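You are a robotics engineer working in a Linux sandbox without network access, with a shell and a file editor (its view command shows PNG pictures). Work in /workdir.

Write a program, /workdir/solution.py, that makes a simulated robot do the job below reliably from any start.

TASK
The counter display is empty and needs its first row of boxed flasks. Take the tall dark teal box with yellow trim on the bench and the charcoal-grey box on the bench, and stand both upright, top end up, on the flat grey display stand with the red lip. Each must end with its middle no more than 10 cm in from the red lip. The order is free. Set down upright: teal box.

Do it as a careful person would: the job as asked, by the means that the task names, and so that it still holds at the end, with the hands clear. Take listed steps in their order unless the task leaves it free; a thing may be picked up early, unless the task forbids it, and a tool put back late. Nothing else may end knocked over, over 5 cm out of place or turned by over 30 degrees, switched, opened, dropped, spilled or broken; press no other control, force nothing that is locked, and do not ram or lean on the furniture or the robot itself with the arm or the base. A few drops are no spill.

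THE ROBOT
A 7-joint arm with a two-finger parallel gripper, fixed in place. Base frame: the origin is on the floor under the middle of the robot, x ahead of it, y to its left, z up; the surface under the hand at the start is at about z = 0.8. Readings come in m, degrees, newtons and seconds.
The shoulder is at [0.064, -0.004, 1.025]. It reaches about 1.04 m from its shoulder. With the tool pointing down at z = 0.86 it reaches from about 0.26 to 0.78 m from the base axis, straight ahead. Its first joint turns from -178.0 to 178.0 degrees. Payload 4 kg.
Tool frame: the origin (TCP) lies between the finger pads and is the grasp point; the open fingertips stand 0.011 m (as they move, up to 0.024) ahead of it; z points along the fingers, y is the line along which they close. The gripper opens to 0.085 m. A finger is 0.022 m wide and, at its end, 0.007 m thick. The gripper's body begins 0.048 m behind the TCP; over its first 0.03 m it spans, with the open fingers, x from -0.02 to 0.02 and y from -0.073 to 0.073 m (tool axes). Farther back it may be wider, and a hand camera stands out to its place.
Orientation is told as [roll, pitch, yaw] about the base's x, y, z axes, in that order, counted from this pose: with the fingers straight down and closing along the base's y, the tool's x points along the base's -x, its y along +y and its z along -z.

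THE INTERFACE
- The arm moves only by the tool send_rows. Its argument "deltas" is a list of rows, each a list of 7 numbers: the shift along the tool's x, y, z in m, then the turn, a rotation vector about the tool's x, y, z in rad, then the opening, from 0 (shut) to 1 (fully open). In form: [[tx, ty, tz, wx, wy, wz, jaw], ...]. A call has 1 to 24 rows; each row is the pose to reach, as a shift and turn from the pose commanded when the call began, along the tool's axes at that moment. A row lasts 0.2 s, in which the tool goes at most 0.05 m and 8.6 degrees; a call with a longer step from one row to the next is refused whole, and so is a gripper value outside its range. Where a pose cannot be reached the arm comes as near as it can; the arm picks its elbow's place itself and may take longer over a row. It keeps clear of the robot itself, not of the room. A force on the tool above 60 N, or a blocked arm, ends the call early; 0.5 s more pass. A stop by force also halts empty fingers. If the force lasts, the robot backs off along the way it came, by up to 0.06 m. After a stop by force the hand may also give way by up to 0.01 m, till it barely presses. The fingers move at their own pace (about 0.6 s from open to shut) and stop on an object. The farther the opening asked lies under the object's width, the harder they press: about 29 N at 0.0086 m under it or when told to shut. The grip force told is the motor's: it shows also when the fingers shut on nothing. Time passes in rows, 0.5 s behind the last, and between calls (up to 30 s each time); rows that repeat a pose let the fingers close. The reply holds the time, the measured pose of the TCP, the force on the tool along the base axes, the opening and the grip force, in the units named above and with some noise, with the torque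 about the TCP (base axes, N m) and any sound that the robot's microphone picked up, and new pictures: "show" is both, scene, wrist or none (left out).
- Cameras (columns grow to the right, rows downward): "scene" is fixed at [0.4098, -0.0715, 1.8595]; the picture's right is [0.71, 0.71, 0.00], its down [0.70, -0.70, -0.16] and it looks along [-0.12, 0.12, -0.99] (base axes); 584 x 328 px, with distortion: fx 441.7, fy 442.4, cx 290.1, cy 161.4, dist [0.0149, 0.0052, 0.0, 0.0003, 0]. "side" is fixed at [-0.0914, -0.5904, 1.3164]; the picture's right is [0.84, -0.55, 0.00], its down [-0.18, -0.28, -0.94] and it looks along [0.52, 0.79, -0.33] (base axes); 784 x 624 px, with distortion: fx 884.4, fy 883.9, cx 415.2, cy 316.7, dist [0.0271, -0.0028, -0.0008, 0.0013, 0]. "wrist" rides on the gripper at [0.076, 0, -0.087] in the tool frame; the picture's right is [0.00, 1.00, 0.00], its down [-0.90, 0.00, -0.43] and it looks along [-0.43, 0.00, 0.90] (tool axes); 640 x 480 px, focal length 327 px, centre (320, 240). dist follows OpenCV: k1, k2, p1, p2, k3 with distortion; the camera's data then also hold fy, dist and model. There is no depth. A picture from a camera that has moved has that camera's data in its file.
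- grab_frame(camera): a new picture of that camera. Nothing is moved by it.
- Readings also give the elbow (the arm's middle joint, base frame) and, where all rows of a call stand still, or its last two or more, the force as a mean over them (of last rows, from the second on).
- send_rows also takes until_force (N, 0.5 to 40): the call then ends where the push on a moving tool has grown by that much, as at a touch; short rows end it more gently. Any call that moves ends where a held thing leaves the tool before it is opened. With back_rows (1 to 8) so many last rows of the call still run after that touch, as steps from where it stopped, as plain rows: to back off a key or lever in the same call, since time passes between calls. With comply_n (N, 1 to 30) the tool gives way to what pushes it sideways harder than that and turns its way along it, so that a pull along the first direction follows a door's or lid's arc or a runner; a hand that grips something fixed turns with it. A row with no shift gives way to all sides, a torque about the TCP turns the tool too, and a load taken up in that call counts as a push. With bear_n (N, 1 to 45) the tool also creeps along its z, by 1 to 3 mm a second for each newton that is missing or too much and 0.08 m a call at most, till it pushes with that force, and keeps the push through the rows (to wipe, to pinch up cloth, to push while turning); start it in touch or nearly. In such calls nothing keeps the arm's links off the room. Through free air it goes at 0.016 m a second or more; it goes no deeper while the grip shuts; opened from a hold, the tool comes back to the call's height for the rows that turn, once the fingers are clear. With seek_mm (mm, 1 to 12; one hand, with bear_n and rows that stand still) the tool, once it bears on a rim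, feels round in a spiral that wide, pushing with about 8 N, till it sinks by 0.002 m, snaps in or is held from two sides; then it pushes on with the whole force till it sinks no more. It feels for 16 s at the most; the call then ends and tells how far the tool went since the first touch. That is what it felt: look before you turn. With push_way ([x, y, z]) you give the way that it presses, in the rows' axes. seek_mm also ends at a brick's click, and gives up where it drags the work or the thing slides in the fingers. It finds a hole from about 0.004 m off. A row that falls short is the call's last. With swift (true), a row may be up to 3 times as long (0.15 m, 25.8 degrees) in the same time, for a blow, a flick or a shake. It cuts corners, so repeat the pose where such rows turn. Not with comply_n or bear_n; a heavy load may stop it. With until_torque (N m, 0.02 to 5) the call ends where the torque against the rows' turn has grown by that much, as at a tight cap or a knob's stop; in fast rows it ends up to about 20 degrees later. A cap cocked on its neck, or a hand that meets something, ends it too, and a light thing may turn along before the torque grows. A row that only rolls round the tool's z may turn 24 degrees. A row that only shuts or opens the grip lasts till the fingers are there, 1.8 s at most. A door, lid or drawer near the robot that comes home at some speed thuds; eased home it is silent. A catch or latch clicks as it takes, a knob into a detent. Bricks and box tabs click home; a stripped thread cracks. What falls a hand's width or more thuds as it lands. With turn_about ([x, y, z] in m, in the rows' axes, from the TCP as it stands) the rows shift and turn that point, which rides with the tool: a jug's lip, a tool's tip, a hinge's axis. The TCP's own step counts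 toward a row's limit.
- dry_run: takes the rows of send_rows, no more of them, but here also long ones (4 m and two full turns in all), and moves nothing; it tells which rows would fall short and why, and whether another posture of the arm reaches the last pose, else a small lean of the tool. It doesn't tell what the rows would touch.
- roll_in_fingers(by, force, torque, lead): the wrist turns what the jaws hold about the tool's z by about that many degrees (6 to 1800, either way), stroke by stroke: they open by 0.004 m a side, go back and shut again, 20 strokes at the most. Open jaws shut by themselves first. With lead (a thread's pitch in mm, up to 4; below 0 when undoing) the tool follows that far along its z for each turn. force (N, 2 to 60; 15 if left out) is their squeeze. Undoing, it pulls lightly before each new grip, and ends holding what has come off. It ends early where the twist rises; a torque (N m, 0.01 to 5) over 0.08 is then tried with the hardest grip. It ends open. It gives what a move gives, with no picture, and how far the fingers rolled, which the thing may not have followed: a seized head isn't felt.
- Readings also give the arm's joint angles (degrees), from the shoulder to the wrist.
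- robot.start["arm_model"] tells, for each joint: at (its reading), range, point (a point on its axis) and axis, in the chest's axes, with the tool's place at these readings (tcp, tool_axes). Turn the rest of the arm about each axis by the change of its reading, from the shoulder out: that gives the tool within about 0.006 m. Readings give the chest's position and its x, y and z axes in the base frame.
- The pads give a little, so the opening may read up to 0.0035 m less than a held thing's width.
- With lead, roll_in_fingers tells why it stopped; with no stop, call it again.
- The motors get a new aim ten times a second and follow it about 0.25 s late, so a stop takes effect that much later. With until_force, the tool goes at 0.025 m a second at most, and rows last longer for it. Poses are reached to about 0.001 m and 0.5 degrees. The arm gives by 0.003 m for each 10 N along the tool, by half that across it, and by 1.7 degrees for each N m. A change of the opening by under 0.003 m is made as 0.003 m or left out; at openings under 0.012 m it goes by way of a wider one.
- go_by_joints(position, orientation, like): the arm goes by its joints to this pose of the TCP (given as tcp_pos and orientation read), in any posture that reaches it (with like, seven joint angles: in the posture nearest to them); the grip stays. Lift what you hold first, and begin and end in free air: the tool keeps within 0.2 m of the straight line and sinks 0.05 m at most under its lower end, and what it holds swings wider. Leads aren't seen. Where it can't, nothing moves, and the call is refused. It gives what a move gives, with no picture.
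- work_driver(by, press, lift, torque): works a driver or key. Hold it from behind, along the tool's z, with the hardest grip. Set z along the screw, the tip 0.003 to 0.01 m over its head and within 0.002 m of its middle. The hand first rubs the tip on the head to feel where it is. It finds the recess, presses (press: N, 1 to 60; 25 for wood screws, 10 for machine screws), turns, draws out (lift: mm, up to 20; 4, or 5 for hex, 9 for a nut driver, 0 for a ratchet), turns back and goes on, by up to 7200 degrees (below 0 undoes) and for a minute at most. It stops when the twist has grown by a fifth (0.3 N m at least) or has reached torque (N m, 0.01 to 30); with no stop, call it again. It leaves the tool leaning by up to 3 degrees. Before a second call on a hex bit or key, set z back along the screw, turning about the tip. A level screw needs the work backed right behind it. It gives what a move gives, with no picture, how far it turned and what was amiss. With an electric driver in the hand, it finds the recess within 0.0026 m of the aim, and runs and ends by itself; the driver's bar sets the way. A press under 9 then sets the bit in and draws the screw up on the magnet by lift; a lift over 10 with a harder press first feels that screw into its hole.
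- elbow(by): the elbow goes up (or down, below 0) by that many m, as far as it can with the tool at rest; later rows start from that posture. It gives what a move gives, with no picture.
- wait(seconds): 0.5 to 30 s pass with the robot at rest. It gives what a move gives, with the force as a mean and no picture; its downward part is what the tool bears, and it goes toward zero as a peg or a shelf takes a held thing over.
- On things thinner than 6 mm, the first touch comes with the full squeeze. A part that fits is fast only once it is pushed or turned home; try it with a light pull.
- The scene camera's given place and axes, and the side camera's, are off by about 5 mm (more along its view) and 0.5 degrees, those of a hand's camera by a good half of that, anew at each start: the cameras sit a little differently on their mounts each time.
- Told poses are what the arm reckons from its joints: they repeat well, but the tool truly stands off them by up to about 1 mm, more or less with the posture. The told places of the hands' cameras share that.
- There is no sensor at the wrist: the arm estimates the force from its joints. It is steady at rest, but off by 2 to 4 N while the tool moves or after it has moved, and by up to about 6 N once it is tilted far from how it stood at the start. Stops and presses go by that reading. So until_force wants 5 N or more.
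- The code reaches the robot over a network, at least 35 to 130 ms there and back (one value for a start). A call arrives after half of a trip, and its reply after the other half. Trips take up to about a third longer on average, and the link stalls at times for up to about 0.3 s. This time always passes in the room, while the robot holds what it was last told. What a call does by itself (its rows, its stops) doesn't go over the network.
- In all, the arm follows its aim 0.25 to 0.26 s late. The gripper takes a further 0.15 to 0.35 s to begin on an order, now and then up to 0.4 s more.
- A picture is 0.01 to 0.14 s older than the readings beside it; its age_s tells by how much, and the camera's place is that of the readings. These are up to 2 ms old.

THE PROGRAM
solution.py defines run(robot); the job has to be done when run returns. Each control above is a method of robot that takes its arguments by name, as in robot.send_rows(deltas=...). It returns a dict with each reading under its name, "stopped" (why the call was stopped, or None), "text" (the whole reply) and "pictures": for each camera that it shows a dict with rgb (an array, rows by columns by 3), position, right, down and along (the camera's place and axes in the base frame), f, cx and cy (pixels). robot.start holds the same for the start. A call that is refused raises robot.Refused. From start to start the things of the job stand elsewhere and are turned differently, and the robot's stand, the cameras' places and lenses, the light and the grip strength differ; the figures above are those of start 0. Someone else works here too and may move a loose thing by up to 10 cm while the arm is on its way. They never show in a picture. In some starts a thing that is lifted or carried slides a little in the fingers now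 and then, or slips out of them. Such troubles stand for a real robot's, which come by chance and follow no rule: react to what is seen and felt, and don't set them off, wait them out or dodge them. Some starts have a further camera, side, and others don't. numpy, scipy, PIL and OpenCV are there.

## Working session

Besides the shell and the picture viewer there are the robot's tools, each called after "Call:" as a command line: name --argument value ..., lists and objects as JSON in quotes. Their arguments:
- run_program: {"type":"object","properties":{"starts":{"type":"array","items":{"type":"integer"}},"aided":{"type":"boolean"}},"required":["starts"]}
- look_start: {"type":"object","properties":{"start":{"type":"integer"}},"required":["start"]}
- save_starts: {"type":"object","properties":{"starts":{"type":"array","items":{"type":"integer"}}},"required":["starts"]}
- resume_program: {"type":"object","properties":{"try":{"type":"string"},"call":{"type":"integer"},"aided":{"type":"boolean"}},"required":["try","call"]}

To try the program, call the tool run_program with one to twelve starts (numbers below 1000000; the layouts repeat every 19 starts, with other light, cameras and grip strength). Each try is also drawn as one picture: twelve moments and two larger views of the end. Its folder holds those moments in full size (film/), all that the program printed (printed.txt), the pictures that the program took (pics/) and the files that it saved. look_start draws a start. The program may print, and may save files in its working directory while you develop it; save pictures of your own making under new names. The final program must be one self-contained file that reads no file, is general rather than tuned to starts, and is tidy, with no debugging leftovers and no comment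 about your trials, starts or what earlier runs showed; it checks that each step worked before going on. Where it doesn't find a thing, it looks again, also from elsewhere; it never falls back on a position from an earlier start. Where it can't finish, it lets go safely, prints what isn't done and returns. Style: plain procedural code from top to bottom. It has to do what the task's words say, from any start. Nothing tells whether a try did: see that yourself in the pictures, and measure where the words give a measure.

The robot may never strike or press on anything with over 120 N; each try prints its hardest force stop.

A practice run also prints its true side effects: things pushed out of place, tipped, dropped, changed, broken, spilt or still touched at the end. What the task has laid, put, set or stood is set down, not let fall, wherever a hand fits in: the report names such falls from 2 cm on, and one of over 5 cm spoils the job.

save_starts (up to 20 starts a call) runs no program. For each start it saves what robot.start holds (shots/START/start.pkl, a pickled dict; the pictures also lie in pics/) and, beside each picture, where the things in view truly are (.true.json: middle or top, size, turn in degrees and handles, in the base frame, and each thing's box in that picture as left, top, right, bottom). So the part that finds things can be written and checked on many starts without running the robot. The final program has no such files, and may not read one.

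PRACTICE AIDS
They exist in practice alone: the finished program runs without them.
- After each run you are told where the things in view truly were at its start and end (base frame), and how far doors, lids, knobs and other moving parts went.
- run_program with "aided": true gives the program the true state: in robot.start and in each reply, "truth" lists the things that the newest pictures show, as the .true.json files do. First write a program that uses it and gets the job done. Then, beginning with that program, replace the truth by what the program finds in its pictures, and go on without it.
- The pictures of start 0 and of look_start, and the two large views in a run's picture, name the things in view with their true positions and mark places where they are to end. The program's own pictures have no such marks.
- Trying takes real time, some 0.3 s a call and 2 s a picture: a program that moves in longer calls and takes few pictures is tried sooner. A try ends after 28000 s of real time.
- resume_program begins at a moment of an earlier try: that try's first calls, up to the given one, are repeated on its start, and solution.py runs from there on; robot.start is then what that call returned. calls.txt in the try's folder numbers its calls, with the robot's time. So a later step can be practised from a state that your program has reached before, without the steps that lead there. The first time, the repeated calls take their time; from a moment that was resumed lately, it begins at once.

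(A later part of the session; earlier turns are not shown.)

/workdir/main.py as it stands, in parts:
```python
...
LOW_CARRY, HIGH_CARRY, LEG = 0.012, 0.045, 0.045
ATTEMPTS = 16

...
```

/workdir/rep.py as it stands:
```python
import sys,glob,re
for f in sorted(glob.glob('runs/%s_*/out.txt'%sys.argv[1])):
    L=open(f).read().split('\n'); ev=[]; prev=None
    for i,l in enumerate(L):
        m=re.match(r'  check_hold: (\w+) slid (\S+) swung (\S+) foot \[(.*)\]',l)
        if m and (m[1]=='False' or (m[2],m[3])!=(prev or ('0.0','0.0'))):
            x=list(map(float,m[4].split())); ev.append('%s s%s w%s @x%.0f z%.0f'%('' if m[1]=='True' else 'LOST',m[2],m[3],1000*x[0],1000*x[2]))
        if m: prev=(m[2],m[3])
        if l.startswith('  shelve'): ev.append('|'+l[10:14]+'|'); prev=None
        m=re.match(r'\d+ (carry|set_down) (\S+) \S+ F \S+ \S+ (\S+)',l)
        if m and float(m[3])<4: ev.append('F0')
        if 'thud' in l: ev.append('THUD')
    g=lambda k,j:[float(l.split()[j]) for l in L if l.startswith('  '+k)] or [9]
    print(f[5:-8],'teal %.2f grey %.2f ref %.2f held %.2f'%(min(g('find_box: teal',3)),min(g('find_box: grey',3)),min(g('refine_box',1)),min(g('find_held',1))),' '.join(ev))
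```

Call:
run_program --starts '[200,201,202,203,204,205,206,207,208,209,210,211]'

```text
start 200: the program ran to its end; ended at 98 s after 43 calls; force stops 0; side effects: none; picture: runs/015_start200/film.png
truly, at the start (base frame, m): flask box middle [0.48, 0.25, 0.953], turned -90.0 degrees; front of the counter display stand top [0.633, 0.15, 0.821], turned 0.0 degrees; sipper box middle [0.374, 0.235, 0.93], turned -173.0 degrees; middle front flask box lid middle [0.476, 0.25, 1.106], turned to -0.0 degrees (shut 0.0, open 170.0); flask cap middle [0.765, 0.425, 1.069], turned -90.0 degrees
truly, at the end (base frame, m): flask box middle [0.653, 0.238, 0.975], turned -90.0 degrees; front of the counter display stand top [0.633, 0.15, 0.821], turned 0.0 degrees; sipper box middle [0.652, 0.06, 0.952], turned -180.0 degrees; middle front flask box lid middle [0.649, 0.237, 1.128], turned to -0.0 degrees (shut 0.0, open 170.0)
truly, parts that move: middle front flask box lid turns from 0 (shut) to 170 (open) degrees: -0 at the start, -0 to -0 on the way, -0 at the end; kitchen scale tare button slides from 0 (shut) to 2 (open) mm: -0 at the start, -0 to -0 on the way, -0 at the end
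The teal box stands upright on the stand, 7.1 cm in from the lip.
The grey box stands upright on the stand, 6.9 cm in from the lip.

start 201: the program ran to its end; ended at 91 s after 41 calls; force stops 0; side effects: none; picture: runs/015_start201/film.png
truly, at the start (base frame, m): flask box middle [0.48, 0.15, 0.953], turned -90.0 degrees; front of the counter display stand top [0.633, 0.05, 0.821], turned 0.0 degrees; sipper box middle [0.383, -0.118, 0.93], turned 78.0 degrees; middle front flask box lid middle [0.476, 0.15, 1.106], turned to -0.0 degrees (shut 0.0, open 170.0)
truly, at the end (base frame, m): flask box middle [0.657, 0.138, 0.975], turned -90.0 degrees; front of the counter display stand top [0.633, 0.05, 0.821], turned 0.0 degrees; sipper box middle [0.656, -0.037, 0.952], turned 90.0 degrees; middle front flask box lid middle [0.653, 0.138, 1.128], turned to -0.0 degrees (shut 0.0, open 170.0)
truly, parts that move: middle front flask box lid turns from 0 (shut) to 170 (open) degrees: -0 at the start, -0 to -0 on the way, -0 at the end; kitchen scale tare button slides from 0 (shut) to 2 (open) mm: -0 at the start, -0 to -0 on the way, -0 at the end
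The teal box stands upright on the stand, 7.3 cm in from the lip.
The grey box stands upright on the stand, 7.3 cm in from the lip.

start 202: the program ran to its end; ended at 96 s after 41 calls; force stops 0; side effects: none; picture: runs/015_start202/film.png
truly, at the start (base frame, m): flask box middle [0.43, 0.2, 0.953], turned -90.0 degrees; front of the counter display stand top [0.583, 0.1, 0.821], turned 0.0 degrees; sipper box middle [0.403, -0.16, 0.93], turned 79.0 degrees; middle front flask box lid middle [0.426, 0.2, 1.106], turned to -0.0 degrees (shut 0.0, open 170.0); kitchen scale tare button middle [0.544, -0.3, 0.819], slid to -0.0 (shut 0.0, open 0.002); kitchen scale middle [0.63, -0.245, 0.809], turned -90.0 degrees
truly, at the end (base frame, m): flask box middle [0.604, 0.186, 0.975], turned -89.0 degrees; front of the counter display stand top [0.583, 0.1, 0.821], turned 0.0 degrees; sipper box middle [0.601, 0.007, 0.952], turned 90.0 degrees; middle front flask box lid middle [0.6, 0.186, 1.128], turned to -0.0 degrees (shut 0.0, open 170.0)
truly, parts that move: middle front flask box lid turns from 0 (shut) to 170 (open) degrees: -0 at the start, -0 to 0.1 on the way, -0 at the end; kitchen scale tare button slides from 0 (shut) to 2 (open) mm: -0 at the start, -0 to -0 on the way, -0 at the end
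The teal box stands upright on the stand, 7.2 cm in from the lip.
The grey box stands upright on the stand, 6.8 cm in from the lip.

start 203: the program ran to its end; ended at 136 s after 61 calls; force stops 0; side effects: none; picture: runs/015_start203/film.png
truly, at the start (base frame, m): flask box middle [0.53, 0.15, 0.953], turned -90.0 degrees; front of the counter display stand top [0.683, 0.05, 0.821], turned 0.0 degrees; sipper box middle [0.397, 0.152, 0.93], turned -164.0 degrees; middle front flask box lid middle [0.526, 0.15, 1.106], turned to -0.0 degrees (shut 0.0, open 170.0)
truly, at the end (base frame, m): flask box middle [0.703, 0.141, 0.975], turned -90.0 degrees; front of the counter display stand top [0.683, 0.05, 0.821], turned 0.0 degrees; sipper box middle [0.703, -0.035, 0.952], turned -180.0 degrees; middle front flask box lid middle [0.699, 0.141, 1.128], turned to -0.0 degrees (shut 0.0, open 170.0)
truly, parts that move: middle front flask box lid turns from 0 (shut) to 170 (open) degrees: -0 at the start, -0 to -0 on the way, -0 at the end; print key slides from 0 (shut) to 2 (open) mm: -0 at the start, -0 to -0 on the way, -0 at the end; kitchen scale tare button slides from 0 (shut) to 2 (open) mm: -0 at the start, -0 to -0 on the way, -0 at the end
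The grey box slipped or could not be set down as planned; looking again.
The teal box stands upright on the stand, 7.2 cm in from the lip.
The grey box stands upright on the stand, 7.2 cm in from the lip.

start 204: the program ran to its end; ended at 98 s after 42 calls; force stops 0; side effects: none; picture: runs/015_start204/film.png
truly, at the start (base frame, m): flask box middle [0.48, 0.2, 0.953], turned -90.0 degrees; front of the counter display stand top [0.633, 0.1, 0.821], turned 0.0 degrees; sipper box middle [0.385, -0.014, 0.93], turned -6.0 degrees; middle front flask box lid middle [0.476, 0.2, 1.106], turned to -0.0 degrees (shut 0.0, open 170.0)
truly, at the end (base frame, m): flask box middle [0.653, 0.192, 0.975], turned -90.0 degrees; front of the counter display stand top [0.633, 0.1, 0.821], turned 0.0 degrees; sipper box middle [0.654, 0.01, 0.952], turned 1.0 degrees; middle front flask box lid middle [0.649, 0.192, 1.128], turned to -0.0 degrees (shut 0.0, open 170.0)
truly, parts that move: middle front flask box lid turns from 0 (shut) to 170 (open) degrees: -0 at the start, -0 to -0 on the way, -0 at the end; kitchen scale tare button slides from 0 (shut) to 2 (open) mm: -0 at the start, -0 to -0 on the way, -0 at the end
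The teal box stands upright on the stand, 6.9 cm in from the lip.
The grey box stands upright on the stand, 7.2 cm in from the lip.

start 205: the program ran to its end; ended at 100 s after 42 calls; force stops 0; side effects: none; picture: runs/015_start205/film.png
truly, at the start (base frame, m): flask box middle [0.53, 0.2, 0.953], turned -90.0 degrees; front of the counter display stand top [0.683, 0.1, 0.821], turned 0.0 degrees; sipper box middle [0.518, -0.222, 0.93], turned -9.0 degrees; middle front flask box lid middle [0.526, 0.2, 1.106], turned to -0.0 degrees (shut 0.0, open 170.0); kitchen scale middle [0.73, -0.245, 0.809], turned -90.0 degrees
truly, at the end (base frame, m): flask box middle [0.709, 0.194, 0.975], turned -90.0 degrees; front of the counter display stand top [0.683, 0.1, 0.821], turned 0.0 degrees; sipper box middle [0.705, 0.015, 0.952], turned 0.0 degrees; middle front flask box lid middle [0.705, 0.194, 1.128], turned to -0.0 degrees (shut 0.0, open 170.0)
truly, parts that move: middle front flask box lid turns from 0 (shut) to 170 (open) degrees: -0 at the start, -0 to -0 on the way, -0 at the end; print key slides from 0 (shut) to 2 (open) mm: -0 at the start, -0 to -0 on the way, -0 at the end; kitchen scale tare button slides from 0 (shut) to 2 (open) mm: -0 at the start, -0 to -0 on the way, -0 at the end
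The teal box stands upright on the stand, 7.6 cm in from the lip.
The grey box stands upright on the stand, 7.2 cm in from the lip.

start 206: the program ran to its end; ended at 122 s after 51 calls; force stops 0; side effects: none; picture: runs/015_start206/film.png
truly, at the start (base frame, m): flask box middle [0.48, 0.15, 0.953], turned -90.0 degrees; front of the counter display stand top [0.633, 0.05, 0.821], turned 0.0 degrees; sipper box middle [0.49, -0.043, 0.93], turned -51.0 degrees; middle front flask box lid middle [0.476, 0.15, 1.106], turned to -0.0 degrees (shut 0.0, open 170.0); flask cap middle [0.765, 0.325, 1.069], turned -90.0 degrees; steel flask middle [0.765, 0.325, 0.939], turned -90.0 degrees
truly, at the end (base frame, m): flask box middle [0.655, 0.139, 0.975], turned -90.0 degrees; front of the counter display stand top [0.633, 0.05, 0.821], turned 0.0 degrees; sipper box middle [0.654, -0.04, 0.952], turned -90.0 degrees; middle front flask box lid middle [0.651, 0.139, 1.128], turned to -0.0 degrees (shut 0.0, open 170.0)
truly, parts that move: middle front flask box lid turns from 0 (shut) to 170 (open) degrees: -0 at the start, -0 to -0 on the way, -0 at the end; kitchen scale tare button slides from 0 (shut) to 2 (open) mm: -0 at the start, -0 to -0 on the way, -0 at the end
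The teal box stands upright on the stand, 7.3 cm in from the lip.
The grey box stands upright on the stand, 7.2 cm in from the lip.

start 207: the program ran to its end; ended at 100 s after 41 calls; force stops 0; side effects: none; picture: runs/015_start207/film.png
truly, at the start (base frame, m): flask box middle [0.43, 0.2, 0.953], turned -90.0 degrees; front of the counter display stand top [0.583, 0.1, 0.821], turned 0.0 degrees; sipper box middle [0.328, -0.092, 0.93], turned -15.0 degrees; middle front flask box lid middle [0.426, 0.2, 1.106], turned to -0.0 degrees (shut 0.0, open 170.0); kitchen scale tare button middle [0.544, -0.3, 0.819], slid to -0.0 (shut 0.0, open 0.002); kitchen scale middle [0.63, -0.245, 0.809], turned -90.0 degrees; counter display stand middle [0.67, 0.1, 0.836], turned -90.0 degrees
truly, at the end (base frame, m): flask box middle [0.607, 0.188, 0.975], turned -90.0 degrees; front of the counter display stand top [0.583, 0.1, 0.821], turned 0.0 degrees; sipper box middle [0.606, 0.008, 0.952], turned 0.0 degrees; middle front flask box lid middle [0.603, 0.188, 1.128], turned to -0.0 degrees (shut 0.0, open 170.0)
truly, parts that move: middle front flask box lid turns from 0 (shut) to 170 (open) degrees: -0 at the start, -0 to -0 on the way, -0 at the end; kitchen scale tare button slides from 0 (shut) to 2 (open) mm: -0 at the start, -0 to -0 on the way, -0 at the end
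The teal box stands upright on the stand, 7.5 cm in from the lip.
The grey box stands upright on the stand, 7.4 cm in from the lip.

start 208: the program ran to its end; ended at 132 s after 56 calls; force stops 0; side effects: none; picture: runs/015_start208/film.png
truly, at the start (base frame, m): flask box middle [0.48, 0.2, 0.953], turned -90.0 degrees; front of the counter display stand top [0.633, 0.1, 0.821], turned 0.0 degrees; sipper box middle [0.367, 0.052, 0.93], turned 151.0 degrees; middle front flask box lid middle [0.476, 0.2, 1.106], turned to -0.0 degrees (shut 0.0, open 170.0)
truly, at the end (base frame, m): flask box middle [0.651, 0.187, 0.975], turned -89.0 degrees; front of the counter display stand top [0.633, 0.1, 0.821], turned 0.0 degrees; sipper box middle [0.652, 0.011, 0.952], turned -180.0 degrees; middle front flask box lid middle [0.647, 0.187, 1.128], turned to -0.0 degrees (shut 0.0, open 170.0)
truly, parts that move: middle front flask box lid turns from 0 (shut) to 170 (open) degrees: -0 at the start, -0 to -0 on the way, -0 at the end; print key slides from 0 (shut) to 2 (open) mm: -0 at the start, -0 to -0 on the way, -0 at the end; kitchen scale tare button slides from 0 (shut) to 2 (open) mm: -0 at the start, -0 to -0 on the way, -0 at the end
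The teal box stands upright on the stand, 6.9 cm in from the lip.
The grey box stands upright on the stand, 7.1 cm in from the lip.

start 209: the program ran to its end; ended at 99 s after 44 calls; force stops 0; side effects: none; picture: runs/015_start209/film.png
truly, at the start (base frame, m): flask box middle [0.43, 0.2, 0.953], turned -90.0 degrees; front of the counter display stand top [0.583, 0.1, 0.821], turned 0.0 degrees; sipper box middle [0.291, -0.09, 0.93], turned -135.0 degrees; middle front flask box lid middle [0.426, 0.2, 1.106], turned to -0.0 degrees (shut 0.0, open 170.0)
truly, at the end (base frame, m): flask box middle [0.601, 0.188, 0.975], turned -90.0 degrees; front of the counter display stand top [0.583, 0.1, 0.821], turned 0.0 degrees; sipper box middle [0.603, 0.009, 0.952], turned -90.0 degrees; middle front flask box lid middle [0.597, 0.188, 1.128], turned to -0.0 degrees (shut 0.0, open 170.0)
truly, parts that move: middle front flask box lid turns from 0 (shut) to 170 (open) degrees: -0 at the start, -0 to 0.2 on the way, -0 at the end; kitchen scale tare button slides from 0 (shut) to 2 (open) mm: -0 at the start, -0 to -0 on the way, -0 at the end
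The teal box stands upright on the stand, 7.0 cm in from the lip.
The grey box stands upright on the stand, 7.1 cm in from the lip.

start 210: the program ran to its end; ended at 99 s after 45 calls; force stops 0; side effects: none; picture: runs/015_start210/film.png
truly, at the start (base frame, m): flask box middle [0.48, 0.25, 0.953], turned -90.0 degrees; front of the counter display stand top [0.633, 0.15, 0.821], turned 0.0 degrees; sipper box middle [0.335, -0.108, 0.93], turned -177.0 degrees; middle front flask box lid middle [0.476, 0.25, 1.106], turned to -0.0 degrees (shut 0.0, open 170.0)
truly, at the end (base frame, m): flask box middle [0.657, 0.235, 0.975], turned -90.0 degrees; front of the counter display stand top [0.633, 0.15, 0.821], turned 0.0 degrees; sipper box middle [0.656, 0.058, 0.952], turned -180.0 degrees; middle front flask box lid middle [0.653, 0.235, 1.128], turned to -0.0 degrees (shut 0.0, open 170.0)
truly, parts that move: middle front flask box lid turns from 0 (shut) to 170 (open) degrees: -0 at the start, -0 to 0.6 on the way, -0 at the end; kitchen scale tare button slides from 0 (shut) to 2 (open) mm: -0 at the start, -0 to -0 on the way, -0 at the end
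The teal box stands upright on the stand, 7.3 cm in from the lip.
The grey box stands upright on the stand, 7.2 cm in from the lip.

start 211: the program ran to its end; ended at 130 s after 53 calls; force stops 0; side effects: none; picture: runs/015_start211/film.png
truly, at the start (base frame, m): flask box middle [0.53, 0.25, 0.953], turned -90.0 degrees; front of the counter display stand top [0.683, 0.15, 0.821], turned 0.0 degrees; sipper box middle [0.55, -0.052, 0.93], turned -18.0 degrees; middle front flask box lid middle [0.526, 0.25, 1.106], turned to -0.0 degrees (shut 0.0, open 170.0)
truly, at the end (base frame, m): flask box middle [0.704, 0.236, 0.975], turned -90.0 degrees; front of the counter display stand top [0.683, 0.15, 0.821], turned 0.0 degrees; sipper box middle [0.703, 0.056, 0.952], turned 0.0 degrees; middle front flask box lid middle [0.7, 0.236, 1.128], turned to -0.0 degrees (shut 0.0, open 170.0)
truly, parts that move: middle front flask box lid turns from 0 (shut) to 170 (open) degrees: -0 at the start, -0 to -0 on the way, -0 at the end; kitchen scale tare button slides from 0 (shut) to 2 (open) mm: -0 at the start, -0 to -0 on the way, -0 at the end
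The teal box stands upright on the stand, 7.2 cm in from the lip.
The grey box stands upright on the stand, 7.3 cm in from the lip.
```

```bash
cd /workdir && python rep.py 015
```

```text
015_start200 teal 0.42 grey 0.54 ref 0.78 held 0.95 |teal| |grey|
015_start201 teal 0.42 grey 0.57 ref 0.84 held 0.64 |teal| |grey|
015_start202 teal 0.50 grey 0.66 ref 0.85 held 0.87  s3.3 w-0.0 @x70 z41 |teal| |grey|
015_start203 teal 0.47 grey 0.42 ref 0.78 held 0.71 |teal| F0 LOST s0.0 w0.0 @x-68 z45 |grey| |grey|
015_start204 teal 0.44 grey 0.73 ref 0.74 held 0.99 |teal| |grey|
015_start205 teal 0.52 grey 0.75 ref 0.85 held 0.70 |teal| |grey|
015_start206 teal 0.56 grey 0.72 ref 0.81 held 0.63  s13.0 w-0.0 @x-99 z1 |teal| |teal|  s4.2 w-0.0 @x71 z41 |grey|
015_start207 teal 0.52 grey 0.81 ref 0.82 held 1.03 |teal| |grey|
015_start208 teal 0.40 grey 0.62 ref 0.76 held 0.94 |teal|  s13.6 w0.0 @x-213 z-1 |grey| |grey|
015_start209 teal 0.58 grey 0.59 ref 0.77 held 0.74 |teal| |grey|
015_start210 teal 0.46 grey 0.61 ref 0.84 held 0.66  s4.0 w-0.0 @x-69 z8 |teal| |grey|
015_start211 teal 0.59 grey 0.82 ref 0.84 held 0.80 |teal|  s5.2 w0.0 @x-74 z1  s7.0 w0.0 @x-73 z1 |grey|  s4.8 w0.0 @x70 z32 |grey|
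```

View /workdir/runs/015_start203/film.png

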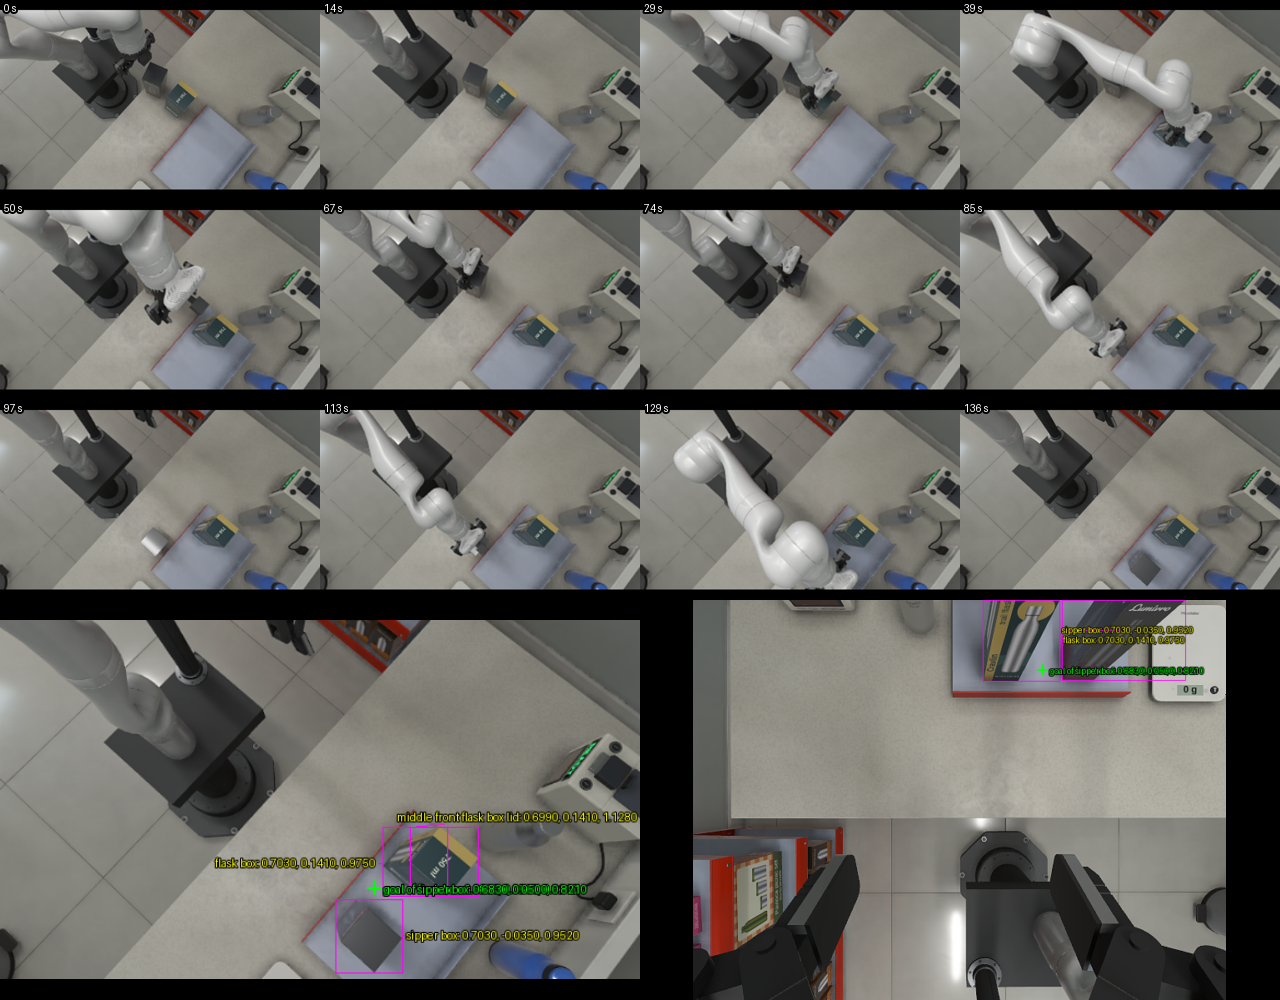

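Call:
run_program --starts '[212,213,214,215,216,217,218,219,220,221,222,223]'

```text
start 212: the program ran to its end; ended at 95 s after 43 calls; force stops 0; side effects: none; picture: runs/016_start212/film.png
truly, at the start (base frame, m): flask box middle [0.48, 0.2, 0.953], turned -90.0 degrees; front of the counter display stand top [0.633, 0.1, 0.821], turned 0.0 degrees; sipper box middle [0.45, -0.128, 0.93], turned -78.0 degrees; middle front flask box lid middle [0.476, 0.2, 1.106], turned to -0.0 degrees (shut 0.0, open 170.0)
truly, at the end (base frame, m): flask box middle [0.654, 0.189, 0.975], turned -90.0 degrees; front of the counter display stand top [0.633, 0.1, 0.821], turned 0.0 degrees; sipper box middle [0.662, 0.009, 0.952], turned -90.0 degrees; middle front flask box lid middle [0.65, 0.189, 1.128], turned to -0.0 degrees (shut 0.0, open 170.0)
truly, parts that move: middle front flask box lid turns from 0 (shut) to 170 (open) degrees: -0 at the start, -0 to 0.1 on the way, -0 at the end; kitchen scale tare button slides from 0 (shut) to 2 (open) mm: -0 at the start, -0 to -0 on the way, -0 at the end
The teal box stands upright on the stand, 7.3 cm in from the lip.
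The grey box stands upright on the stand, 8.2 cm in from the lip.

start 213: the program ran to its end; ended at 269 s after 107 calls; force stops 0; side effects: none; picture: runs/016_start213/film.png
truly, at the start (base frame, m): flask box middle [0.43, 0.2, 0.953], turned -90.0 degrees; front of the counter display stand top [0.583, 0.1, 0.821], turned 0.0 degrees; sipper box middle [0.304, 0.182, 0.93], turned 49.0 degrees; middle front flask box lid middle [0.426, 0.2, 1.106], turned to -0.0 degrees (shut 0.0, open 170.0)
truly, at the end (base frame, m): flask box middle [0.605, 0.19, 0.975], turned -90.0 degrees; front of the counter display stand top [0.583, 0.1, 0.821], turned 0.0 degrees; sipper box middle [0.603, 0.012, 0.952], turned 89.0 degrees; middle front flask box lid middle [0.601, 0.19, 1.128], turned to -0.0 degrees (shut 0.0, open 170.0)
truly, parts that move: middle front flask box lid turns from 0 (shut) to 170 (open) degrees: -0 at the start, -0 to -0 on the way, -0 at the end; print key slides from 0 (shut) to 2 (open) mm: -0 at the start, -0 to -0 on the way, -0 at the end; kitchen scale tare button slides from 0 (shut) to 2 (open) mm: -0 at the start, -0 to -0 on the way, -0 at the end
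The teal box stands upright on the stand, 7.3 cm in from the lip.
The grey box stands upright on the stand, 7.1 cm in from the lip.

start 214: the program ran to its end; ended at 94 s after 44 calls; force stops 0; side effects: none; picture: runs/016_start214/film.png
truly, at the start (base frame, m): flask box middle [0.48, 0.2, 0.953], turned -90.0 degrees; front of the counter display stand top [0.633, 0.1, 0.821], turned 0.0 degrees; sipper box middle [0.37, -0.176, 0.93], turned 170.0 degrees; middle front flask box lid middle [0.476, 0.2, 1.106], turned to -0.0 degrees (shut 0.0, open 170.0)
truly, at the end (base frame, m): flask box middle [0.651, 0.19, 0.975], turned -90.0 degrees; front of the counter display stand top [0.633, 0.1, 0.821], turned 0.0 degrees; sipper box middle [0.651, 0.011, 0.952], turned -180.0 degrees; middle front flask box lid middle [0.647, 0.19, 1.128], turned to -0.0 degrees (shut 0.0, open 170.0)
truly, parts that move: middle front flask box lid turns from 0 (shut) to 170 (open) degrees: -0 at the start, -0 to -0 on the way, -0 at the end; print key slides from 0 (shut) to 2 (open) mm: -0 at the start, -0 to -0 on the way, -0 at the end; kitchen scale tare button slides from 0 (shut) to 2 (open) mm: -0 at the start, -0 to -0 on the way, -0 at the end
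The teal box stands upright on the stand, 6.9 cm in from the lip.
The grey box stands upright on the stand, 6.8 cm in from the lip.

start 215: the program ran to its end; ended at 95 s after 39 calls; force stops 0; side effects: none; picture: runs/016_start215/film.png
truly, at the start (base frame, m): flask box middle [0.43, 0.25, 0.953], turned -90.0 degrees; front of the counter display stand top [0.583, 0.15, 0.821], turned 0.0 degrees; sipper box middle [0.395, 0.017, 0.93], turned -26.0 degrees; kitchen scale tare button middle [0.544, -0.25, 0.819], slid to -0.0 (shut 0.0, open 0.002); kitchen scale middle [0.63, -0.195, 0.809], turned -90.0 degrees; middle front flask box lid middle [0.426, 0.25, 1.106], turned to -0.0 degrees (shut 0.0, open 170.0); toothbrush pack middle [0.55, -0.429, 0.807], turned 0.0 degrees
truly, at the end (base frame, m): flask box middle [0.602, 0.24, 0.975], turned -90.0 degrees; front of the counter display stand top [0.583, 0.15, 0.821], turned 0.0 degrees; sipper box middle [0.603, 0.063, 0.952], turned 0.0 degrees
truly, parts that move: kitchen scale tare button slides from 0 (shut) to 2 (open) mm: -0 at the start, -0 to -0 on the way, -0 at the end; middle front flask box lid turns from 0 (shut) to 170 (open) degrees: -0 at the start, -0 to -0 on the way, -0 at the end
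The teal box stands upright on the stand, 7.0 cm in from the lip.
The grey box stands upright on the stand, 7.2 cm in from the lip.

start 216: the program ran to its end; ended at 94 s after 41 calls; force stops 0; side effects: none; picture: runs/016_start216/film.png
truly, at the start (base frame, m): flask box middle [0.43, 0.25, 0.953], turned -90.0 degrees; front of the counter display stand top [0.583, 0.15, 0.821], turned 0.0 degrees; sipper box middle [0.434, -0.099, 0.93], turned 79.0 degrees; middle front flask box lid middle [0.426, 0.25, 1.106], turned to -0.0 degrees (shut 0.0, open 170.0)
truly, at the end (base frame, m): flask box middle [0.606, 0.24, 0.975], turned -90.0 degrees; front of the counter display stand top [0.583, 0.15, 0.821], turned 0.0 degrees; sipper box middle [0.606, 0.061, 0.952], turned 90.0 degrees
truly, parts that move: middle front flask box lid turns from 0 (shut) to 170 (open) degrees: -0 at the start, -0 to -0 on the way, -0 at the end; print key slides from 0 (shut) to 2 (open) mm: -0 at the start, -0 to -0 on the way, -0 at the end; kitchen scale tare button slides from 0 (shut) to 2 (open) mm: -0 at the start, -0 to -0 on the way, -0 at the end
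The teal box stands upright on the stand, 7.2 cm in from the lip.
The grey box stands upright on the stand, 7.3 cm in from the lip.

start 217: the program ran to its end; ended at 95 s after 40 calls; force stops 0; side effects: none; picture: runs/016_start217/film.png
truly, at the start (base frame, m): flask box middle [0.43, 0.15, 0.953], turned -90.0 degrees; front of the counter display stand top [0.583, 0.05, 0.821], turned 0.0 degrees; sipper box middle [0.397, -0.151, 0.93], turned -150.0 degrees; middle front flask box lid middle [0.426, 0.15, 1.106], turned to -0.0 degrees (shut 0.0, open 170.0); kitchen scale tare button middle [0.544, -0.35, 0.819], slid to -0.0 (shut 0.0, open 0.002); kitchen scale middle [0.63, -0.295, 0.809], turned -90.0 degrees; counter display stand middle [0.67, 0.05, 0.836], turned -90.0 degrees
truly, at the end (base frame, m): flask box middle [0.603, 0.141, 0.975], turned -90.0 degrees; front of the counter display stand top [0.583, 0.05, 0.821], turned 0.0 degrees; sipper box middle [0.602, -0.039, 0.952], turned -180.0 degrees; middle front flask box lid middle [0.599, 0.141, 1.128], turned to -0.0 degrees (shut 0.0, open 170.0); flask cap middle [0.715, 0.325, 1.069], turned -90.0 degrees
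truly, parts that move: middle front flask box lid turns from 0 (shut) to 170 (open) degrees: -0 at the start, -0 to 0.1 on the way, -0 at the end; kitchen scale tare button slides from 0 (shut) to 2 (open) mm: -0 at the start, -0 to -0 on the way, -0 at the end
The teal box stands upright on the stand, 7.1 cm in from the lip.
The grey box stands upright on the stand, 7.0 cm in from the lip.

start 218: the program ran to its end; ended at 160 s after 67 calls; force stops 0; side effects: none; picture: runs/016_start218/film.png
truly, at the start (base frame, m): flask box middle [0.53, 0.15, 0.953], turned -90.0 degrees; front of the counter display stand top [0.683, 0.05, 0.821], turned 0.0 degrees; sipper box middle [0.534, -0.082, 0.93], turned 81.0 degrees; middle front flask box lid middle [0.526, 0.15, 1.106], turned to -0.0 degrees (shut 0.0, open 170.0); kitchen scale tare button middle [0.644, -0.35, 0.819], slid to -0.0 (shut 0.0, open 0.002); kitchen scale middle [0.73, -0.295, 0.809], turned -90.0 degrees
truly, at the end (base frame, m): flask box middle [0.705, 0.137, 0.975], turned -90.0 degrees; front of the counter display stand top [0.683, 0.05, 0.821], turned 0.0 degrees; sipper box middle [0.705, -0.043, 0.952], turned 90.0 degrees; middle front flask box lid middle [0.701, 0.137, 1.128], turned to -0.0 degrees (shut 0.0, open 170.0)
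truly, parts that move: middle front flask box lid turns from 0 (shut) to 170 (open) degrees: -0 at the start, -0 to 0.2 on the way, -0 at the end; kitchen scale tare button slides from 0 (shut) to 2 (open) mm: -0 at the start, -0 to -0 on the way, -0 at the end
The teal box stands upright on the stand, 7.4 cm in from the lip.
The grey box stands upright on the stand, 7.4 cm in from the lip.

start 219: the program ran to its end; ended at 97 s after 43 calls; force stops 0; side effects: none; picture: runs/016_start219/film.png
truly, at the start (base frame, m): flask box middle [0.48, 0.25, 0.953], turned -90.0 degrees; front of the counter display stand top [0.633, 0.15, 0.821], turned 0.0 degrees; sipper box middle [0.374, 0.235, 0.93], turned -173.0 degrees; middle front flask box lid middle [0.476, 0.25, 1.106], turned to -0.0 degrees (shut 0.0, open 170.0)
truly, at the end (base frame, m): flask box middle [0.652, 0.239, 0.975], turned -90.0 degrees; front of the counter display stand top [0.633, 0.15, 0.821], turned 0.0 degrees; sipper box middle [0.65, 0.06, 0.952], turned 180.0 degrees; middle front flask box lid middle [0.648, 0.239, 1.128], turned to -0.0 degrees (shut 0.0, open 170.0)
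truly, parts that move: middle front flask box lid turns from 0 (shut) to 170 (open) degrees: -0 at the start, -0 to 0.2 on the way, -0 at the end; print key slides from 0 (shut) to 2 (open) mm: -0 at the start, -0 to -0 on the way, -0 at the end; kitchen scale tare button slides from 0 (shut) to 2 (open) mm: -0 at the start, -0 to -0 on the way, -0 at the end
The teal box stands upright on the stand, 7.1 cm in from the lip.
The grey box stands upright on the stand, 7.0 cm in from the lip.

start 220: the program ran to its end; ended at 191 s after 83 calls; force stops 0; side effects: none; picture: runs/016_start220/film.png
truly, at the start (base frame, m): flask box middle [0.48, 0.15, 0.953], turned -90.0 degrees; front of the counter display stand top [0.633, 0.05, 0.821], turned 0.0 degrees; sipper box middle [0.383, -0.118, 0.93], turned 78.0 degrees; middle front flask box lid middle [0.476, 0.15, 1.106], turned to -0.0 degrees (shut 0.0, open 170.0); flask cap middle [0.765, 0.325, 1.069], turned -90.0 degrees
truly, at the end (base frame, m): flask box middle [0.654, 0.137, 0.975], turned -89.0 degrees; front of the counter display stand top [0.633, 0.05, 0.821], turned 0.0 degrees; sipper box middle [0.656, -0.041, 0.952], turned 90.0 degrees; middle front flask box lid middle [0.65, 0.137, 1.128], turned to -0.0 degrees (shut 0.0, open 170.0)
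truly, parts that move: middle front flask box lid turns from 0 (shut) to 170 (open) degrees: -0 at the start, -0 to 0.2 on the way, -0 at the end; print key slides from 0 (shut) to 2 (open) mm: -0 at the start, -0 to -0 on the way, -0 at the end; kitchen scale tare button slides from 0 (shut) to 2 (open) mm: -0 at the start, -0 to -0 on the way, -0 at the end
The teal box stands upright on the stand, 7.2 cm in from the lip.
The grey box stands upright on the stand, 7.3 cm in from the lip.

start 221: the program ran to its end; ended at 94 s after 44 calls; force stops 0; side effects: none; picture: runs/016_start221/film.png
truly, at the start (base frame, m): flask box middle [0.43, 0.2, 0.953], turned -90.0 degrees; front of the counter display stand top [0.583, 0.1, 0.821], turned 0.0 degrees; sipper box middle [0.403, -0.16, 0.93], turned 79.0 degrees; middle front flask box lid middle [0.426, 0.2, 1.106], turned to -0.0 degrees (shut 0.0, open 170.0)
truly, at the end (base frame, m): flask box middle [0.603, 0.193, 0.975], turned -90.0 degrees; front of the counter display stand top [0.583, 0.1, 0.821], turned 0.0 degrees; sipper box middle [0.603, 0.014, 0.952], turned 90.0 degrees; middle front flask box lid middle [0.599, 0.193, 1.128], turned to -0.0 degrees (shut 0.0, open 170.0)
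truly, parts that move: middle front flask box lid turns from 0 (shut) to 170 (open) degrees: -0 at the start, -0 to -0 on the way, -0 at the end; print key slides from 0 (shut) to 2 (open) mm: -0 at the start, -0 to -0 on the way, -0 at the end; kitchen scale tare button slides from 0 (shut) to 2 (open) mm: -0 at the start, -0 to -0 on the way, -0 at the end
The teal box stands upright on the stand, 7.1 cm in from the lip.
The grey box stands upright on the stand, 7.2 cm in from the lip.

start 222: the program ran to its end; ended at 103 s after 45 calls; force stops 0; side effects: none; picture: runs/016_start222/film.png
truly, at the start (base frame, m): flask box middle [0.53, 0.15, 0.953], turned -90.0 degrees; front of the counter display stand top [0.683, 0.05, 0.821], turned 0.0 degrees; sipper box middle [0.397, 0.152, 0.93], turned -163.0 degrees; middle front flask box lid middle [0.526, 0.15, 1.106], turned to -0.0 degrees (shut 0.0, open 170.0); kitchen scale tare button middle [0.644, -0.35, 0.819], slid to -0.0 (shut 0.0, open 0.002)
truly, at the end (base frame, m): flask box middle [0.703, 0.138, 0.975], turned -90.0 degrees; front of the counter display stand top [0.683, 0.05, 0.821], turned 0.0 degrees; sipper box middle [0.704, -0.04, 0.952], turned -180.0 degrees; middle front flask box lid middle [0.699, 0.138, 1.128], turned to -0.0 degrees (shut 0.0, open 170.0)
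truly, parts that move: middle front flask box lid turns from 0 (shut) to 170 (open) degrees: -0 at the start, -0 to -0 on the way, -0 at the end; kitchen scale tare button slides from 0 (shut) to 2 (open) mm: -0 at the start, -0 to -0 on the way, -0 at the end; print key slides from 0 (shut) to 2 (open) mm: -0 at the start, -0 to -0 on the way, -0 at the end
The teal box stands upright on the stand, 7.0 cm in from the lip.
The grey box stands upright on the stand, 7.2 cm in from the lip.

start 223: the program ran to its end; ended at 94 s after 40 calls; force stops 0; side effects: none; picture: runs/016_start223/film.png
truly, at the start (base frame, m): flask box middle [0.48, 0.2, 0.953], turned -90.0 degrees; front of the counter display stand top [0.633, 0.1, 0.821], turned 0.0 degrees; sipper box middle [0.385, -0.014, 0.93], turned -7.0 degrees; middle front flask box lid middle [0.476, 0.2, 1.106], turned to -0.0 degrees (shut 0.0, open 170.0)
truly, at the end (base frame, m): flask box middle [0.654, 0.188, 0.975], turned -90.0 degrees; front of the counter display stand top [0.633, 0.1, 0.821], turned 0.0 degrees; sipper box middle [0.654, 0.01, 0.952], turned 0.0 degrees; middle front flask box lid middle [0.65, 0.188, 1.128], turned to -0.0 degrees (shut 0.0, open 170.0)
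truly, parts that move: middle front flask box lid turns from 0 (shut) to 170 (open) degrees: -0 at the start, -0 to -0 on the way, -0 at the end; kitchen scale tare button slides from 0 (shut) to 2 (open) mm: -0 at the start, -0 to -0 on the way, -0 at the end
The teal box stands upright on the stand, 7.0 cm in from the lip.
The grey box stands upright on the stand, 7.1 cm in from the lip.
```

```bash
cd /workdir && python rep.py 016
```

```text
016_start212 teal 0.46 grey 0.71 ref 0.80 held 0.93 |teal|  s3.0 w-0.0 @x71 z42 |grey|
016_start213 teal 0.42 grey 0.43 ref 0.69 held 0.74  s16.0 w0.0 @x-64 z-2 |teal|  s14.4 w0.0 @x-62 z-0 |teal| |teal|  s11.2 w-0.0 @x-225 z2 |grey|  s29.4 w-0.0 @x-168 z0 |grey|  s12.5 w-0.0 @x-163 z1 |grey| |grey|
016_start214 teal 0.49 grey 0.78 ref 0.86 held 1.07 |teal| |grey|
016_start215 teal 0.82 grey 0.88 ref 0.81 held 0.96 |teal| |grey|
016_start216 teal 0.85 grey 0.68 ref 0.87 held 0.75 |teal| |grey|
016_start217 teal 0.74 grey 0.85 ref 0.84 held 1.00 |teal| |grey|
016_start218 teal 0.57 grey 0.70 ref 0.77 held 0.81  s15.2 w0.0 @x-62 z-0 |teal|  s15.9 w0.0 @x-65 z-1 |teal| |teal| |grey|
016_start219 teal 0.44 grey 0.61 ref 0.73 held 0.95 |teal| |grey|
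016_start220 teal 0.59 grey 0.67 ref 0.81 held 0.95 |teal|  s12.4 w-0.0 @x-196 z0 |grey|  s6.3 w-0.0 @x-132 z4 |grey|  s13.8 w0.0 @x-122 z0 |grey| |grey|
016_start221 teal 0.52 grey 0.74 ref 0.84 held 0.80 |teal| |grey|
016_start222 teal 0.51 grey 0.38 ref 0.75 held 1.08 |teal| |grey|
016_start223 teal 0.47 grey 0.75 ref 0.88 held 0.81 |teal| |grey|
```

```bash
cd /workdir && tail -24 runs/016_start212/out.txt | cut -c1-150; sed -n '/^7 /,/shelve/p' runs/016_start218/out.txt | head -16 | cut -c1-150
```

```text
  check_hold: True slid 0.0 swung 0.0 foot [-0.1013 -0.1569  0.0115]
21 carry 76.3 [0.5029,-0.0252,1.0498] F [0.8,-1.1,-3.3] 0.0732 17.3  
  check_hold: True slid 0.0 swung 0.0 foot [-0.084  -0.1244  0.0112]
22 carry 77.8 [0.5201,0.0091,1.0502] F [2.4,-0.5,-3.2] 0.0732 17.0  
  check_hold: True slid 0.0 swung 0.0 foot [-0.0669 -0.0894  0.0116]
  find_stand: 0.72 0.0 [0.582 0.102 0.8  ]
23 carry 79.8 [0.5199,0.0087,1.0834] F [0.7,1.4,-2.2] 0.0732 17.3  
  check_hold: True slid 0.0 swung 0.0 foot [-0.0671 -0.0898  0.0448]
24 carry 81.4 [0.6585,0.0082,1.0836] F [0.7,1.0,-4.0] 0.0732 17.6  
  find_held: 0.97 lean 2.2
  check_hold: True slid 3.0 swung -0.0 foot [ 0.0706 -0.0894  0.0423]
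25 set_down 83.9 [0.66,0.0088,1.0648] F [1.6,1.6,-4.3] 0.0732 17.4 ['stopped in row 7: the force on the tool changed by as much as was aske'] 
  find_held: 0.93 lean 2.0
  check_hold: True slid 3.0 swung -0.0 foot [ 0.0721 -0.0888  0.0235]
- rise 85.6 [0.6601,0.0087,1.0652] F [1.9,1.5,-2.3] 0.0847 0.1  
- rise 87.7 [0.6591,0.0083,1.2198] F [1.1,0.2,-2.8] 0.0847 0.1  
  shelve: grey box
26 survey 90.4 [0.3606,-0.1201,1.3295] F [1.6,1.0,1.4] 0.0847 0.0  
27 survey 92.8 [0.5511,0.0805,1.3293] F [1.4,0.0,-1.3] 0.0847 0.1  
28 survey 95.1 [0.3602,0.24,1.3297] F [2.2,-0.1,0.4] 0.0847 0.2  
  calibrate: 0.86 [0.0016 0.0018 0.0025]
  find_stand: 0.63 0.0 [0.582 0.096 0.8  ]
  find_box: teal box 0.51 0.8 lean 0 [0.6548 0.1871 0.9734]
  find_box: grey box 0.71 -0.2 lean 0 [0.6636 0.0065 0.9516]
7 carry 37.4 [0.5325,0.1498,1.0973] F [1.5,1.2,-3.4] 0.0787 25.6  
  check_hold: True slid 0.0 swung 0.0 foot [-0.1052  0.1022  0.0121]
8 carry 39.5 [0.5699,0.1378,1.0991] F [-1.2,1.9,2.8] 0.0797 25.1  
  find_held: 0.81 lean 0.6
  check_hold: True slid 15.2 swung 0.0 foot [-0.0624  0.0911 -0.0003]
- rise 41.1 [0.5699,0.138,1.0967] F [1.1,2.0,0.3] 0.0852 0.0  
- rise 43.1 [0.5699,0.1376,1.2193] F [1.4,-0.1,-0.4] 0.0852 0.0  
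  shelve: teal box
```

```bash
cd /workdir && sed -i 's/^ATTEMPTS = 16/ATTEMPTS = 24/' main.py && cat main.py dev_tail.py > solution.py && sed -n 385,500p main.py
```

```text
    """The support for the edges of a box's top and front faces, for poses given by the edge between these."""
    corners = np.array([[0, -0.5, 0], [0, 0.5, 0], [-1, -0.5, 0], [-1, 0.5, 0], [0, -0.5, -1], [0, 0.5, -1]]) * size
    pixels = project(view, fronts[:, None] + corners @ rots.transpose(0, 2, 1))
    support = line_support(chart, pixels[:, [0, 0, 1, 2, 0, 1]], pixels[:, [1, 2, 3, 3, 4, 5]])
    facing = np.clip(((view['pos'] - fronts) * rots[:, :, 0]).sum(1) / 0.012 - 0.4, 0, 1)
    return support[:, :4] @ [1, 1, 1, 0.5] + 0.7 * facing * support[:, 4:].sum(1)


def find_held(view, chart, size, rot, front, pivot):
    """Finds a held box, which may have slid or swung about the pads since it was in this pose.

    Gives the support for its pose, its axes, and the middle of its top's front edge.
    """
    rays = turn('y', span(28, 0.15)) @ (rot.T @ (front - view['pos']))
    ends = [project(view, view['pos'] + (rays + [0, side * size[1], 0]) @ rot.T) for side in (-0.3, 0.3)]
    support = line_support(chart, *ends)
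    peaks = np.flatnonzero(support == cv2.dilate(support, np.ones(9)).ravel())
    rays = rays[peaks[np.argsort(-support[peaks])[:6]]]
    changes = grid(np.linspace(-32.5, 33.75, 54), np.arange(len(rays)), np.geomspace(0.84, 1.65, 88))
    rays = rays[changes[:, 1].astype(int)] * changes[:, 2:] ** [1, 0, 1]
    rots, fronts = rot @ turn('y', changes[:, 0]), view['pos'] + rays @ rot.T
    steps = grid(*[(0, -1, 1)] * 5) * [0.0002, 0.0003, 0.0005, 0.7, 0.4]
    for tracks in (18, 18, 18, 6, 6, 2, 1):
        ahead, _, down = (np.einsum('hij,hi->hj', rots, pivot - fronts) - (pivot - front) @ rot).T
        swing = np.abs(rots[:, :, 0] @ rot[:, 2])
        odds = 40 * np.tanh(np.abs(ahead) / 0.004) + 25 * np.tanh(swing / 0.07) + 30 * swing - 12000 * down.clip(max=0)
        support = top_support(view, chart, size, rots, fronts) - odds
        best = support.reshape(tracks, -1).argmax(1) + np.arange(tracks) * (len(support) // tracks)
        fronts = (fronts[best, None] + steps[:, :3] @ rots[best].transpose(0, 2, 1)).reshape(-1, 3)
        rots = (rots[best, None] @ turn('y', steps[:, 3]) @ turn('z', steps[:, 4])).reshape(-1, 3, 3)
    return support.max(), rots[0], fronts[0]


def heading_of(rot):
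    return np.degrees(np.arctan2(rot[1, 0], rot[0, 0]))


def lean_of(rot):
    return np.degrees(np.arccos(min(1.0, rot[2, 2])))


def squared(rot):
    """Upright axes along a box's sides, with x as nearly toward the stand as may be."""
    ahead = heading_of(known['stand'][0])
    return turn('z', ahead + (heading_of(rot) - ahead + 45) % 90 - 45)


def hand_axes(rot):
    """The tool's axes for a box with these axes: leaning so that the camera looks straight down on it."""
    return rot @ turn('y', -HAND_TILT) @ np.diag([1.0, -1.0, -1.0])


def note(reply, aim):
    """Keeps the newest readings and the commanded pose, from which the next rows count."""
    astray = reply['stopped'] and "on the row's line" not in reply['text']
    known['reply'] = reply
    known['aim'] = tool_pose(reply) if astray or np.linalg.norm(aim[1] - reply['tcp_pos']) > 0.012 else aim
    return reply


def move(robot, axes, tcp, step=0.04, about=np.zeros(3), look=False, **options):
    """Moves the tool to a pose, so that a point riding with it goes straight."""
    while True:
        old_axes, old_tcp = known['aim']
        shift, twist = old_axes.T @ (tcp - old_tcp), Rotation.from_matrix(old_axes.T @ axes)
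        way = shift + twist.apply(about) - about
        count = 1 + int(max(np.linalg.norm([shift, way], axis=1).max() / step, np.degrees(twist.magnitude()) / 7))
        shares = np.arange(1, min(count, 23) + 1) / count
        twists = Rotation.from_rotvec(np.outer(shares, twist.as_rotvec()))
        shifts = np.outer(shares, way) + about - twists.apply(about)
        rows = [[*row, known['opening'] / FULL_GAP] for row in np.hstack([shifts, twists.as_rotvec()]).tolist()]
        try:
            if look and count <= 23:
                reply = robot.send_rows(deltas=rows + rows[-1:], show='wrist', **options)
            else:
                reply = robot.send_rows(deltas=rows, show='none', **options)
        except robot.Refused as refusal:
            print(f'A move was refused: {refusal}')
            return note(dict(known['reply'], stopped='refused'), known['aim'])
        gone = old_axes @ shifts[-1]
        if reply['stopped']:
            gone *= np.clip(gone @ (reply['tcp_pos'] - old_tcp) / (gone @ gone + 1e-12), 0, 1)
        note(reply, (old_axes @ twists.as_matrix()[-1], old_tcp + gone))
        if count <= 23 or reply['stopped']:
            return reply


def set_fingers(robot, opening, look=False):
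    known['opening'] = opening
    return move(robot, *known['aim'], look=look)


def newest_view(robot):
    """The view from where the hand is now."""
    if 'wrist' not in (known['reply'].get('pictures') or {}):
        set_fingers(robot, known['opening'], look=True)
    return make_view(known['reply'], known['mount'][1])


def rise(robot):
    """Opens the fingers and takes the hand straight up, clear of everything."""
    if known['opening'] < FULL_GAP:
        set_fingers(robot, FULL_GAP)
    axes, tcp = known['aim']
    if tcp[2] < CLEAR_Z:
        move(robot, axes, np.r_[tcp[:2], CLEAR_Z], 0.02)


def take_posture(robot):
    """Brings the arm, high over the bench, into a posture from which rows reach all of the work."""
    axes, tcp = hand_axes(np.eye(3)), np.r_[LOOK_SPOTS[0], LOOK_Z]
    move(robot, known['aim'][0], np.r_[known['aim'][1][:2], max(known['aim'][1][2], CLEAR_Z + 0.03)])
    angles = Rotation.from_matrix(axes @ np.diag([-1.0, 1.0, -1.0])).as_euler('xyz', degrees=True)
    try:
        note(robot.go_by_joints(position=tcp.tolist(), orientation=angles.tolist(), like=[-15, 0, 0, 60, 0, 95, 15]),
             (axes, tcp))
```

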